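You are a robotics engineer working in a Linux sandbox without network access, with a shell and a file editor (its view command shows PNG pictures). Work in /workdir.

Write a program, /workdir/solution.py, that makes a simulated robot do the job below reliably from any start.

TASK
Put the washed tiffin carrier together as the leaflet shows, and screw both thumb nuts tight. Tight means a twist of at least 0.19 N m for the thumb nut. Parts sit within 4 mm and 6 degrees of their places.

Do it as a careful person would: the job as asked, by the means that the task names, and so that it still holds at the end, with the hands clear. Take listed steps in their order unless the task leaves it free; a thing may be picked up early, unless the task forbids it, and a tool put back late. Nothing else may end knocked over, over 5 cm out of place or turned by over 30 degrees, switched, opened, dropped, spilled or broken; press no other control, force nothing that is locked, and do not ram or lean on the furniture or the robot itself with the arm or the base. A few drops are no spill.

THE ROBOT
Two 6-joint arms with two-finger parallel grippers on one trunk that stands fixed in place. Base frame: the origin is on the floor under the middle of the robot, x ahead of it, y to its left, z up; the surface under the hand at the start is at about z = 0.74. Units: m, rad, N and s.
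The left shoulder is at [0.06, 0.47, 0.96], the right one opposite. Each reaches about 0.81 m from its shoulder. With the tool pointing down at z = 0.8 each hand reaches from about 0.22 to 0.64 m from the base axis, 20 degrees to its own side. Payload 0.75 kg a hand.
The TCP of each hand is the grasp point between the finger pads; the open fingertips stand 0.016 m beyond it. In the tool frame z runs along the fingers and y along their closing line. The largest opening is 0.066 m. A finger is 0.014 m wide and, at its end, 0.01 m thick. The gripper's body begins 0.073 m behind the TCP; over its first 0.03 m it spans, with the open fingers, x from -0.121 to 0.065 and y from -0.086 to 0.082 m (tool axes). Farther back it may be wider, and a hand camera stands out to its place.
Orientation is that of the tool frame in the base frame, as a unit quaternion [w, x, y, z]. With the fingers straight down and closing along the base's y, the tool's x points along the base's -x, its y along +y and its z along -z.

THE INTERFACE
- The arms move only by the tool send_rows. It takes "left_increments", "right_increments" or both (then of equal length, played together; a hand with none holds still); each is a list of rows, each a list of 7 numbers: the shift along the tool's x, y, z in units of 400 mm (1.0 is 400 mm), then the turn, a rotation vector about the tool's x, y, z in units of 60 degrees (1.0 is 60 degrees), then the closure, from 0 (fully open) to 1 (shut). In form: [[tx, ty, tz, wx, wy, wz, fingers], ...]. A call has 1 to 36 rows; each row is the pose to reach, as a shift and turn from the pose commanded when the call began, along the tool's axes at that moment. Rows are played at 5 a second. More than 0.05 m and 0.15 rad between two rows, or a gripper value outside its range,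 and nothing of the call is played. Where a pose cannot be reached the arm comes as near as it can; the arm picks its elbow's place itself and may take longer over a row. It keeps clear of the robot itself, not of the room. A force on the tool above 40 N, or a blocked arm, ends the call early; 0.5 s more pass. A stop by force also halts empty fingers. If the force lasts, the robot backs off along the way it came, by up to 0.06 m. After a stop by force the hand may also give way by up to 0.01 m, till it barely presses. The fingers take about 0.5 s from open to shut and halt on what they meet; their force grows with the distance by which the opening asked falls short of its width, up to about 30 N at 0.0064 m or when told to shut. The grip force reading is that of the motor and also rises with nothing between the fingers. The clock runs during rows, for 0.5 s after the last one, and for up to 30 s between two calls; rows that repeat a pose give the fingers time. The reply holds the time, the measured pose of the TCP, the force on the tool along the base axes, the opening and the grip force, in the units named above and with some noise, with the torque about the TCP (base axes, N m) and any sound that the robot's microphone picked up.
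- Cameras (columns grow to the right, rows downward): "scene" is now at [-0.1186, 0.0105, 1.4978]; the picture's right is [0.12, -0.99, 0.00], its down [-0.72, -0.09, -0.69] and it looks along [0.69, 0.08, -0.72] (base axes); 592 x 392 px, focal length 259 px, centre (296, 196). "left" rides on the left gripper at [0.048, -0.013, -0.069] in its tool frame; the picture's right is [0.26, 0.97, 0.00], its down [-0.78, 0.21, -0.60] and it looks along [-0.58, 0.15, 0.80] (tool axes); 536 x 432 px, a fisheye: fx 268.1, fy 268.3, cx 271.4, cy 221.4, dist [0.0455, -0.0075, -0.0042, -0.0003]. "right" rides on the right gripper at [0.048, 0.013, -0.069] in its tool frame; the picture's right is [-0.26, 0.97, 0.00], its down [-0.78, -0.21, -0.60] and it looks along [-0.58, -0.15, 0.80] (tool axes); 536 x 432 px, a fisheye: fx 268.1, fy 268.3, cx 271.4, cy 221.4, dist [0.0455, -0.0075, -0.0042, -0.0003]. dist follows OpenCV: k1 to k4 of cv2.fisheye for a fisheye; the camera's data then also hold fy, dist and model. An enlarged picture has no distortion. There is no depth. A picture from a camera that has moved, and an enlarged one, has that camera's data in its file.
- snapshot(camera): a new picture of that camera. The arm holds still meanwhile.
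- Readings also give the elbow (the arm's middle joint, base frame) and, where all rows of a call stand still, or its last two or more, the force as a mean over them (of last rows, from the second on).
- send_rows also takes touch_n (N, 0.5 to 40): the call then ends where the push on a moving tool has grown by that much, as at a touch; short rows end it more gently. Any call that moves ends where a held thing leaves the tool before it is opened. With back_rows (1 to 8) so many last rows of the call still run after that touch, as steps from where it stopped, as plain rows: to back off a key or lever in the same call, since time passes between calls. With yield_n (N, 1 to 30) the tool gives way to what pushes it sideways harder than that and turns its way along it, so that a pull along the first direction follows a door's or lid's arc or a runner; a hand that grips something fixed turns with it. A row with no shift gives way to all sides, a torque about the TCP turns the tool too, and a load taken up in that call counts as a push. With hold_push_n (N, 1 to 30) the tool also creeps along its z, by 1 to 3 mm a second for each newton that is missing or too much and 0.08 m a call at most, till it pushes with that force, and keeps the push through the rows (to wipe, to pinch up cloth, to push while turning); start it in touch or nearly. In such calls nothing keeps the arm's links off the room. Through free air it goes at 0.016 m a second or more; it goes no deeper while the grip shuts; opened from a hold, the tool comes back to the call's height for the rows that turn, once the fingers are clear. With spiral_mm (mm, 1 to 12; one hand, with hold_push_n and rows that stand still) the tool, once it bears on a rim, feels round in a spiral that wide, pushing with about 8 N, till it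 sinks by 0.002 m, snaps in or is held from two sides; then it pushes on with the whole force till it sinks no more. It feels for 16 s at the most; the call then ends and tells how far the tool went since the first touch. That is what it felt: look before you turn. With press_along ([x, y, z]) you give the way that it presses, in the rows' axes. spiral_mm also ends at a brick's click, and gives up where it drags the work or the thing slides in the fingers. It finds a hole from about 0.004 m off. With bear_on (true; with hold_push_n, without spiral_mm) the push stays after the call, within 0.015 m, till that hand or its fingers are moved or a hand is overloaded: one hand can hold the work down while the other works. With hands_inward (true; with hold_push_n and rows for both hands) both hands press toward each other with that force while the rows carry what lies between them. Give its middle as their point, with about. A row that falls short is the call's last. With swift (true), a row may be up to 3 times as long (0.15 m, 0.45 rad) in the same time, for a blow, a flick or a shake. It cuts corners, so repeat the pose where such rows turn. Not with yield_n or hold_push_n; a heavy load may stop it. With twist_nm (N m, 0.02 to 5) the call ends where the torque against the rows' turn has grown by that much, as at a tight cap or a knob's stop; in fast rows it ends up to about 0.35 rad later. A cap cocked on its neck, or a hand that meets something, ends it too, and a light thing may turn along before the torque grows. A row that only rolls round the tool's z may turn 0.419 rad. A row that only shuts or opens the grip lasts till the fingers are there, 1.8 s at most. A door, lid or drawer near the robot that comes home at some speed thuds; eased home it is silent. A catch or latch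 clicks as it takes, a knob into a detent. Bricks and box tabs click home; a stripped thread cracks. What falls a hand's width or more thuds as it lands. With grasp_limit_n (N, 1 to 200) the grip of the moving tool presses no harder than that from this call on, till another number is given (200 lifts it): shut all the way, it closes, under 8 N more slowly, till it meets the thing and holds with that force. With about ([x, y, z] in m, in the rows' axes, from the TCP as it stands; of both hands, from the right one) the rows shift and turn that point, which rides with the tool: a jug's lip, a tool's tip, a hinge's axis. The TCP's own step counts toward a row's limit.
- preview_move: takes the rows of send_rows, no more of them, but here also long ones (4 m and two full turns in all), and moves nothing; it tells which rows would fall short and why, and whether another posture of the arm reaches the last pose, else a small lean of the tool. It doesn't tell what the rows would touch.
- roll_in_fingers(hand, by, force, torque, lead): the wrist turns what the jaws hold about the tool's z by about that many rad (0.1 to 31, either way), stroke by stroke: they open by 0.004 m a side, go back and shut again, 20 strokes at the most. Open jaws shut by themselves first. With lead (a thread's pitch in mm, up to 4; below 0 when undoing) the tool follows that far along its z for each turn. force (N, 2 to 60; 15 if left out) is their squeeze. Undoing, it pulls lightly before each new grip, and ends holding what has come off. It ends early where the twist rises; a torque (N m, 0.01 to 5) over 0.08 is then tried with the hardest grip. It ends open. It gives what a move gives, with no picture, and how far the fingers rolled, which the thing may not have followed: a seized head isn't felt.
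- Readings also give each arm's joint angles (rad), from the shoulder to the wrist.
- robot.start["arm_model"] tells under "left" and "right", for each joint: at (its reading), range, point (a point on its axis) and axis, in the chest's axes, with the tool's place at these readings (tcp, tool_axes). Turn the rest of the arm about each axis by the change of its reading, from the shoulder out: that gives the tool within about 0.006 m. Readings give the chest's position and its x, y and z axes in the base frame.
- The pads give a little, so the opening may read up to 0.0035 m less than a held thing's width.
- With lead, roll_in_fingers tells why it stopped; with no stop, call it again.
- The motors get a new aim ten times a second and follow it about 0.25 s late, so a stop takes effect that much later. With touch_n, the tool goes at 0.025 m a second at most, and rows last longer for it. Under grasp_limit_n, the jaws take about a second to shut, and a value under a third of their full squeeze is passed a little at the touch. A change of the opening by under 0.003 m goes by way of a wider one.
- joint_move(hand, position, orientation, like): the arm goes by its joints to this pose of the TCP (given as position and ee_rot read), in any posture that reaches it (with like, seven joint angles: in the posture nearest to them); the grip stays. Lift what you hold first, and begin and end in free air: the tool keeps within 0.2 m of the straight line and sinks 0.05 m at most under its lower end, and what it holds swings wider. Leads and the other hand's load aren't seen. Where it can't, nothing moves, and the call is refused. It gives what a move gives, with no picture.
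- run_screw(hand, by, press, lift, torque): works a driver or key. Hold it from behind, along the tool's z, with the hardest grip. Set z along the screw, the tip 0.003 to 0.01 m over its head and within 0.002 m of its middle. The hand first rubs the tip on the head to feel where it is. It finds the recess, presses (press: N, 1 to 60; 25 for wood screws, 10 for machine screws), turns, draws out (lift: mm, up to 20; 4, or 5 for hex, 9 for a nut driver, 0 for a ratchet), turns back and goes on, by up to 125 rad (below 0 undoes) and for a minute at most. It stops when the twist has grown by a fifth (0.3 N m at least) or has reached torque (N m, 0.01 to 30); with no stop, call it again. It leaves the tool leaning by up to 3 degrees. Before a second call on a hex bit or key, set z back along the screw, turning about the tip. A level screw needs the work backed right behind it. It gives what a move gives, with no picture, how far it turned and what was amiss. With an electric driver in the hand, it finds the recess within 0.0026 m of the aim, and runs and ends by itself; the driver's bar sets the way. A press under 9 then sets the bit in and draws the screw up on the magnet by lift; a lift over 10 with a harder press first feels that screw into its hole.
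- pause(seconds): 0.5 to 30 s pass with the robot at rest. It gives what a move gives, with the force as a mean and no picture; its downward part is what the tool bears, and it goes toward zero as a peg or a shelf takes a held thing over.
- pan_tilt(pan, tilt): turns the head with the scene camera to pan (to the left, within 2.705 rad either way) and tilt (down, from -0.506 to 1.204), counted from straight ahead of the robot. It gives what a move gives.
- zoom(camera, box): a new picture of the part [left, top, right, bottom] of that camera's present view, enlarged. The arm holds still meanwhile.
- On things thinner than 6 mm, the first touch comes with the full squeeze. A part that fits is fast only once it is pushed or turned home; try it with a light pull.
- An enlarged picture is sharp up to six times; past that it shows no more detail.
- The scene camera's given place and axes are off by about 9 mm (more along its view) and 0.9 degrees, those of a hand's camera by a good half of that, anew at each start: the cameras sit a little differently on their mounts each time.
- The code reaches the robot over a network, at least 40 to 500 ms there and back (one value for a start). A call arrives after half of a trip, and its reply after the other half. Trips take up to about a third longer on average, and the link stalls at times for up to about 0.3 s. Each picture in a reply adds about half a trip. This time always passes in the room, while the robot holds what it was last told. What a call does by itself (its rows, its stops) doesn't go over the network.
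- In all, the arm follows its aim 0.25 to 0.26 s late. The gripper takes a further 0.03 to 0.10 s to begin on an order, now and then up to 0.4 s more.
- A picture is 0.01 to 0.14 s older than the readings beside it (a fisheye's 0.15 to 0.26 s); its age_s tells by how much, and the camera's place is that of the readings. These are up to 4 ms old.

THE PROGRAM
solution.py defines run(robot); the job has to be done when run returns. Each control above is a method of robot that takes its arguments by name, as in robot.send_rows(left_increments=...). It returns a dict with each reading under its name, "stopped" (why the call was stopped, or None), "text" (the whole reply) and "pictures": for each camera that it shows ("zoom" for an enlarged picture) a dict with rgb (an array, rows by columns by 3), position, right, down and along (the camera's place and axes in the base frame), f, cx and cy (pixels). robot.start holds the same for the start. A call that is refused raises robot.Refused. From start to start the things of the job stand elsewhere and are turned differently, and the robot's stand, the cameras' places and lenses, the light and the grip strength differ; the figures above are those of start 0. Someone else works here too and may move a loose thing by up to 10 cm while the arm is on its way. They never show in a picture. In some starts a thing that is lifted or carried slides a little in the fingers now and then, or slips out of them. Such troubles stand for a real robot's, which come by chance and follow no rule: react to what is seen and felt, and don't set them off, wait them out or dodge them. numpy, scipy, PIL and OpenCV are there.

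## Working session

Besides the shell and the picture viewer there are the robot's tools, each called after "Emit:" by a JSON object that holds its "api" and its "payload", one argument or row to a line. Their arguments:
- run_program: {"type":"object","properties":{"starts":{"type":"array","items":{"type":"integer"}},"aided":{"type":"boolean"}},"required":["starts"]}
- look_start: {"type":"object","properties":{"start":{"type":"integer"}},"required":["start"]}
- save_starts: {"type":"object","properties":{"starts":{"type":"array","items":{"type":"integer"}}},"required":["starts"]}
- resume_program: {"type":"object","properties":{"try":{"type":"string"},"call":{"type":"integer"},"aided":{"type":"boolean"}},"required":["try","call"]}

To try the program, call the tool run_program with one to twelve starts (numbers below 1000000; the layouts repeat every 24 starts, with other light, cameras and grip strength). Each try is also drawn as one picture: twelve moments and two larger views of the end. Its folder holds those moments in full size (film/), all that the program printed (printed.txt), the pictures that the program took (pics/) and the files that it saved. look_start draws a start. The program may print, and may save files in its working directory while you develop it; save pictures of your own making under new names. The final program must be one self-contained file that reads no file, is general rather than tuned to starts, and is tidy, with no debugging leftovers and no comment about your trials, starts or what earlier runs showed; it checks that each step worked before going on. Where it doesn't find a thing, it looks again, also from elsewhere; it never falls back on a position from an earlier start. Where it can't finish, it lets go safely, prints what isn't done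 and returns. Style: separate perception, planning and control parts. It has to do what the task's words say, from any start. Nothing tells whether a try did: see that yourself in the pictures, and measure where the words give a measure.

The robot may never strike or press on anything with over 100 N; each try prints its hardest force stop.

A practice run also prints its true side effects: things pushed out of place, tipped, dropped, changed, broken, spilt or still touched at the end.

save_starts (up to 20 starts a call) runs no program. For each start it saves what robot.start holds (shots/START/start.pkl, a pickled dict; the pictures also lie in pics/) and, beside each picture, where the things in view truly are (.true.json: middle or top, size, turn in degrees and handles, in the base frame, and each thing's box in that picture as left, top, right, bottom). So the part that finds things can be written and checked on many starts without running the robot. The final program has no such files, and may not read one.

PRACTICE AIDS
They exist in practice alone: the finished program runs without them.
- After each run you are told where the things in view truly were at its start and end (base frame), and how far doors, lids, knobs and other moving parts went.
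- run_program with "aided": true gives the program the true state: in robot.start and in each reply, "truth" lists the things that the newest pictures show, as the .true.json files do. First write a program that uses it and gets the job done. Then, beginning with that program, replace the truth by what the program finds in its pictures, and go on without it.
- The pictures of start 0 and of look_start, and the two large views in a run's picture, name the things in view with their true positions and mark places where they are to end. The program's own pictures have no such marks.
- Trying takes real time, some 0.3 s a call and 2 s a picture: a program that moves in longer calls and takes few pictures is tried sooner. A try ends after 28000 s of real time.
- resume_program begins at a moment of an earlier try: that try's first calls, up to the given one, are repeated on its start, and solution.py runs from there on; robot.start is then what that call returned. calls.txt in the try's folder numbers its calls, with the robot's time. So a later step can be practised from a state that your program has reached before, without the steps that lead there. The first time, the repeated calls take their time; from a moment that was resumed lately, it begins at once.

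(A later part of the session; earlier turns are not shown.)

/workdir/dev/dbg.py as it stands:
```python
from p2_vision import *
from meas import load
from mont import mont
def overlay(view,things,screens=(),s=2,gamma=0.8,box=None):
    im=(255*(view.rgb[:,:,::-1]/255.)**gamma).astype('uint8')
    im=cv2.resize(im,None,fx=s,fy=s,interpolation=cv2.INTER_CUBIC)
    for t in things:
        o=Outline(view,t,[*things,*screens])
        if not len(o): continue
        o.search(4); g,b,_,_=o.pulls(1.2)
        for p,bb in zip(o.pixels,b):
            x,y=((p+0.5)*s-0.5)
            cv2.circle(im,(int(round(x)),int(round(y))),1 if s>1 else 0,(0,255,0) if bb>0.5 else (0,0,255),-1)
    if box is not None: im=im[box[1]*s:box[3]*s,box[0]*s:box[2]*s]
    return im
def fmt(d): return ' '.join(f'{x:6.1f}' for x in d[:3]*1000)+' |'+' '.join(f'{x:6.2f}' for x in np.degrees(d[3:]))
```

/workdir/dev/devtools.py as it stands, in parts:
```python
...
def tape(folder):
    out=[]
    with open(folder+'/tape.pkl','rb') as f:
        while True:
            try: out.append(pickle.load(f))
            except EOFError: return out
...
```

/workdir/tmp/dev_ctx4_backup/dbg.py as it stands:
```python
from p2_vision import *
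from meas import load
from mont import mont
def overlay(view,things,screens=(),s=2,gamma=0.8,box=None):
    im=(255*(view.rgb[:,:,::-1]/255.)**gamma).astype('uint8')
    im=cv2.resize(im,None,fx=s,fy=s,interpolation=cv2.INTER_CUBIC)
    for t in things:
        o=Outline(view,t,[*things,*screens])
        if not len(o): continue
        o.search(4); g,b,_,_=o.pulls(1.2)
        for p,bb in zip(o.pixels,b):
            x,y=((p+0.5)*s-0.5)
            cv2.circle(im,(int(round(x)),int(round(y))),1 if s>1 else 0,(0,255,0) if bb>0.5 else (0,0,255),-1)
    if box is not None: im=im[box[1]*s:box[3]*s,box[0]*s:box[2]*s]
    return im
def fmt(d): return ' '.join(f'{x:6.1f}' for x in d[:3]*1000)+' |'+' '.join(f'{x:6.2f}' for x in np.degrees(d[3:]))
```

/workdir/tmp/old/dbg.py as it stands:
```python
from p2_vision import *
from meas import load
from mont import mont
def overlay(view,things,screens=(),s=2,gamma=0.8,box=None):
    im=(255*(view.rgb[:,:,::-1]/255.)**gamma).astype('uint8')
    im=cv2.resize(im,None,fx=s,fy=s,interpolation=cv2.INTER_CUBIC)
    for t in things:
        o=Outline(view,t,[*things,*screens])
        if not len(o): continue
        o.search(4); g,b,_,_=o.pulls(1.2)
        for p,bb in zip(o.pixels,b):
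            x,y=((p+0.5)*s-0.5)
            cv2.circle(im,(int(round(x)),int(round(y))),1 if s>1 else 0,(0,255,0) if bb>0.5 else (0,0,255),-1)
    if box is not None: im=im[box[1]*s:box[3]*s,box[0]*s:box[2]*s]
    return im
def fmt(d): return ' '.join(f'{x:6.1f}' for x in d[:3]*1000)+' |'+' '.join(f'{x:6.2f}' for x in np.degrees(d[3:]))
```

Emit:
{"api": "run_program", "payload": {
  "starts": [0,3],
  "aided": true
}}

```text
start 0: the program ran to its end; ended at 540 s after 171 calls; force stops 0; side effects: tiffin nut0 is still touched; picture: runs/030_start0/film.png
truly, at the start (base frame, m): carrier frame middle [0.379, 0.065, 0.841], turned -90.0 degrees; food tin middle [0.56, -0.151, 0.777], turned 89.0 degrees; food tin middle [0.264, 0.29, 0.777], turned -68.0 degrees; food tin middle [0.539, 0.342, 0.777], turned 63.0 degrees; tin lid middle [0.274, -0.193, 0.766], turned 95.0 degrees; carrying handle middle [0.524, 0.065, 0.786], turned -87.0 degrees; thumb nut middle [0.248, -0.093, 0.758], turned 86.0 degrees; thumb nut middle [0.22, 0.145, 0.758], turned -110.0 degrees; brown draining board middle [0.399, 0.065, 0.745], turned -90.0 degrees; tiffin carrier leaflet middle [0.767, 0.111, 0.873], turned -87.0 degrees
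truly, at the end (base frame, m): carrier frame middle [0.384, -0.01, 0.841], turned -115.0 degrees; food tin middle [0.56, -0.151, 0.777], turned 89.0 degrees; food tin middle [0.264, 0.29, 0.777], turned -68.0 degrees; food tin middle [0.539, 0.342, 0.777], turned 63.0 degrees; tin lid middle [0.274, -0.193, 0.766], turned 95.0 degrees; carrying handle middle [0.524, 0.065, 0.786], turned -87.0 degrees; thumb nut middle [0.364, -0.062, 0.931], turned 11.0 degrees; thumb nut middle [0.22, 0.145, 0.758], turned -110.0 degrees; brown draining board middle [0.399, 0.065, 0.745], turned -90.0 degrees; tiffin carrier leaflet middle [0.767, 0.111, 0.873], turned -87.0 degrees
   likely tin [(0.82, 0), (0.81, 0), (0.77, 0), (0.56, 1)]
  tin sweep 0.00 fit 0.82 [0.536 0.339 0.751] 0
  tin sweep 0.00 fit 0.82 [ 0.558 -0.156  0.751] 0
  tin sweep 0.00 fit 0.80 [0.26  0.286 0.751] 0
   likely lid [(0.86, 0), (0.65, 4)]
  lid sweep 0.00 fit 0.86 [ 0.271 -0.199  0.751] 0
   likely frame [(0.83, 0)]
  frame sweep 0.00 fit 0.83 [0.376 0.061 0.751] 0
   likely handle [(0.79, 93), (0.83, 0), (0.61, 86), (0.59, 99)]
  handle sweep 0.00 fit 0.83 [0.522 0.061 0.751] 0
   likely nut [(0.85, 0), (0.84, 0)]
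  nut sweep 0.00 fit 0.82 [ 0.245 -0.099  0.75 ] 0
  nut sweep 0.00 fit 0.82 [0.217 0.141 0.748] 0
votes 939 0
   station [0.364 0.011] [-0.012 -0.05   0.     0.     0.     0.   ] 0.65
   plan nut [(0, 133, 0, 23)] [1.24, 1.15] 488
   plan nut [(1, 28, 0, 18)] [0.09, 0.42] 110
   plan nut [(0, 80, 0, 24)] [0.05, 0.42] 94
   plan nut [(1, 28, 0, 18)] [0.09, 0.42] 110
   plan nut [(0, 80, 0, 24)] [0.05, 0.42] 94
   plan handle [(0, 42, 0, 1)] [0.54, 0.14] 8
   plan frame [(0, 0, 0, 1)] [0.0, 0.3] 24
   plan frame [(0, 0, 0, 1)] [0.0, 0.3] 24
   plan frame [(0, 0, 0, 1)] [0.0, 0.3] 2
   plan nut [(0, 133, 0, 19)] [1.27, 1.15] 462
   plan nut [(1, 28, 0, 18)] [0.09, 0.42] 108
   plan nut [(0, 106, 0, 22)] [0.05, 0.42] 83
   plan nut [(1, 28, 0, 18)] [0.09, 0.42] 108
   plan nut [(0, 106, 0, 22)] [0.05, 0.42] 83
   plan handle [(0, 43, 0, 1)] [0.57, 0.14] 8
   plan nut [(0, 5, 0, 19)] [0.83, 0.13] 28
   plan nut [(0, 84, 0, 5)] [0.51, 0.86] 41
   plan nut [(1, 52, 0, 15)] [0.0, 0.13] 13
   plan nut [(0, 80, 0, 1)] [0.05, 0.13] 23
   plan nut [(1, 52, 0, 15)] [0.0, 0.13] 13
   plan nut [(0, 80, 0, 1)] [0.05, 0.13] 23
   plan nut [(1, 52, 0, 15)] [0.0, 0.13] 13
   plan nut [(1, 0, 0, 15)] [0.0, 0.22] 2
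   watch 450 1.6 [-0.19  0.16  0.09]

start 3: the program ran to its end; ended at 635 s after 210 calls; force stops 0; side effects: tiffin nut1 is still touched; picture: runs/030_start3/film.png
truly, at the start (base frame, m): carrier frame middle [0.423, 0.004, 0.841], turned -89.0 degrees; food tin middle [0.553, -0.311, 0.777], turned -38.0 degrees; food tin middle [0.322, 0.197, 0.777], turned -75.0 degrees; food tin middle [0.551, 0.254, 0.777], turned 91.0 degrees; tin lid middle [0.353, -0.25, 0.766], turned 70.0 degrees; carrying handle middle [0.579, 0.048, 0.786], turned -81.0 degrees; thumb nut middle [0.328, -0.109, 0.758], turned 78.0 degrees; thumb nut middle [0.525, -0.03, 0.758], turned -171.0 degrees; brown draining board middle [0.443, 0.005, 0.745], turned -89.0 degrees; tiffin carrier leaflet middle [0.767, 0.048, 0.873], turned -90.0 degrees
truly, at the end (base frame, m): carrier frame middle [0.379, 0.054, 0.841], turned -58.0 degrees; food tin middle [0.553, -0.31, 0.777], turned -38.0 degrees; food tin middle [0.322, 0.199, 0.777], turned -74.0 degrees; food tin middle [0.551, 0.255, 0.777], turned 91.0 degrees; tin lid middle [0.353, -0.25, 0.766], turned 70.0 degrees; carrying handle middle [0.579, 0.048, 0.786], turned -81.0 degrees; thumb nut middle [0.328, -0.109, 0.758], turned 78.0 degrees; thumb nut middle [0.351, 0.106, 0.93], turned 143.0 degrees; brown draining board middle [0.443, 0.005, 0.745], turned -89.0 degrees; tiffin carrier leaflet middle [0.767, 0.048, 0.873], turned -90.0 degrees
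   likely tin [(0.81, 0), (0.77, 0), (0.81, 0), (0.49, 1)]
  tin sweep 0.00 fit 0.81 [ 0.547 -0.31   0.753] 0
  tin sweep 0.00 fit 0.82 [0.538 0.257 0.751] 0
  tin sweep 0.00 fit 0.81 [0.308 0.195 0.751] 0
   likely lid [(0.86, 1), (0.52, 2)]
  lid sweep 0.00 fit 0.86 [ 0.347 -0.253  0.751] 0
   likely frame [(0.84, 0)]
  frame sweep 0.00 fit 0.84 [0.413 0.003 0.751] 0
   likely handle [(0.78, 89), (0.82, 0), (0.74, 89), (0.72, 82)]
  handle sweep 0.00 fit 0.83 [0.57  0.05  0.751] 0
   likely nut [(0.85, 0), (0.85, 0), (0.33, 45), (0.35, 45)]
  nut sweep 0.00 fit 0.84 [ 0.32  -0.112  0.75 ] 0
  nut sweep 0.00 fit 0.85 [ 0.516 -0.029  0.75 ] 0
votes 850 0
   station [0.351 0.003] [-0.062  0.     0.     0.     0.     0.   ] 0.93
   plan nut [(1, 109, 0, 12)] [0.58, 0.41] 104
   plan nut [(1, 139, 0, 9)] [0.82, 0.66] 112
   plan nut [(1, 109, 0, 12)] [0.58, 0.41] 104
   plan nut [(0, 12, 0, 4)] [1.67, 1.66] 163
   plan nut [(0, 54, 0, 14)] [0.05, 0.41] 112
   plan nut [(0, 130, 0, 9)] [0.12, 0.21] 75
   plan nut [(0, 130, 0, 9)] [0.01, 0.21] 50
   plan nut [(1, 11, 0, 145), (0, 79, 145, 33)] [1.47, 0.97, 0.37, 0.31] 2266
   plan nut [(1, 11, 0, 145), (0, 79, 145, 33)] [1.47, 0.97, 0.37, 0.31] 2266
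   plan nut [(1, 0, 0, 145), (0, 80, 145, 33)] [0.0, 1.16, 0.37, 0.31] 2185
   plan nut [(0, 79, 0, 33)] [0.06, 0.31] 1596
   plan nut [(0, 0, 0, 35)] [0.0, 0.3] 63
   plan handle [(0, 47, 0, 2)] [0.82, 0.2] 3
   plan frame [(0, 24, 0, 1)] [0.04, 0.34] 20
   plan frame [(0, 24, 0, 1)] [0.04, 0.34] 20
   plan frame [(0, 0, 0, 1)] [0.0, 0.32] 2
   plan nut [(1, 109, 0, 12)] [0.39, 0.41] 145
   plan nut [(0, 53, 0, 3)] [0.0, 0.18] 37
   plan nut [(1, 109, 0, 12)] [0.39, 0.41] 145
   plan nut [(0, 53, 0, 3)] [0.0, 0.18] 37
   plan handle [(0, 47, 0, 2)] [0.83, 0.2] 3
   plan nut [(1, 109, 0, 11)] [0.12, 0.13] 29
   plan nut [(0, 53, 0, 3)] [0.0, 0.02] 13
   plan nut [(1, 86, 0, 12)] [0.22, 0.47] 13
   plan nut [(0, 33, 0, 17)] [0.21, 0.38] 13
   plan nut [(1, 109, 0, 11)] [0.12, 0.13] 29
   plan nut [(0, 53, 0, 3)] [0.0, 0.02] 13
   plan nut [(0, 53, 0, 3)] [0.0, 0.02] 13
   plan nut [(0, 0, 0, 3)] [0.0, 0.02] 2
   watch 454 1.7 [-0.22 -0.19  0.11]
```

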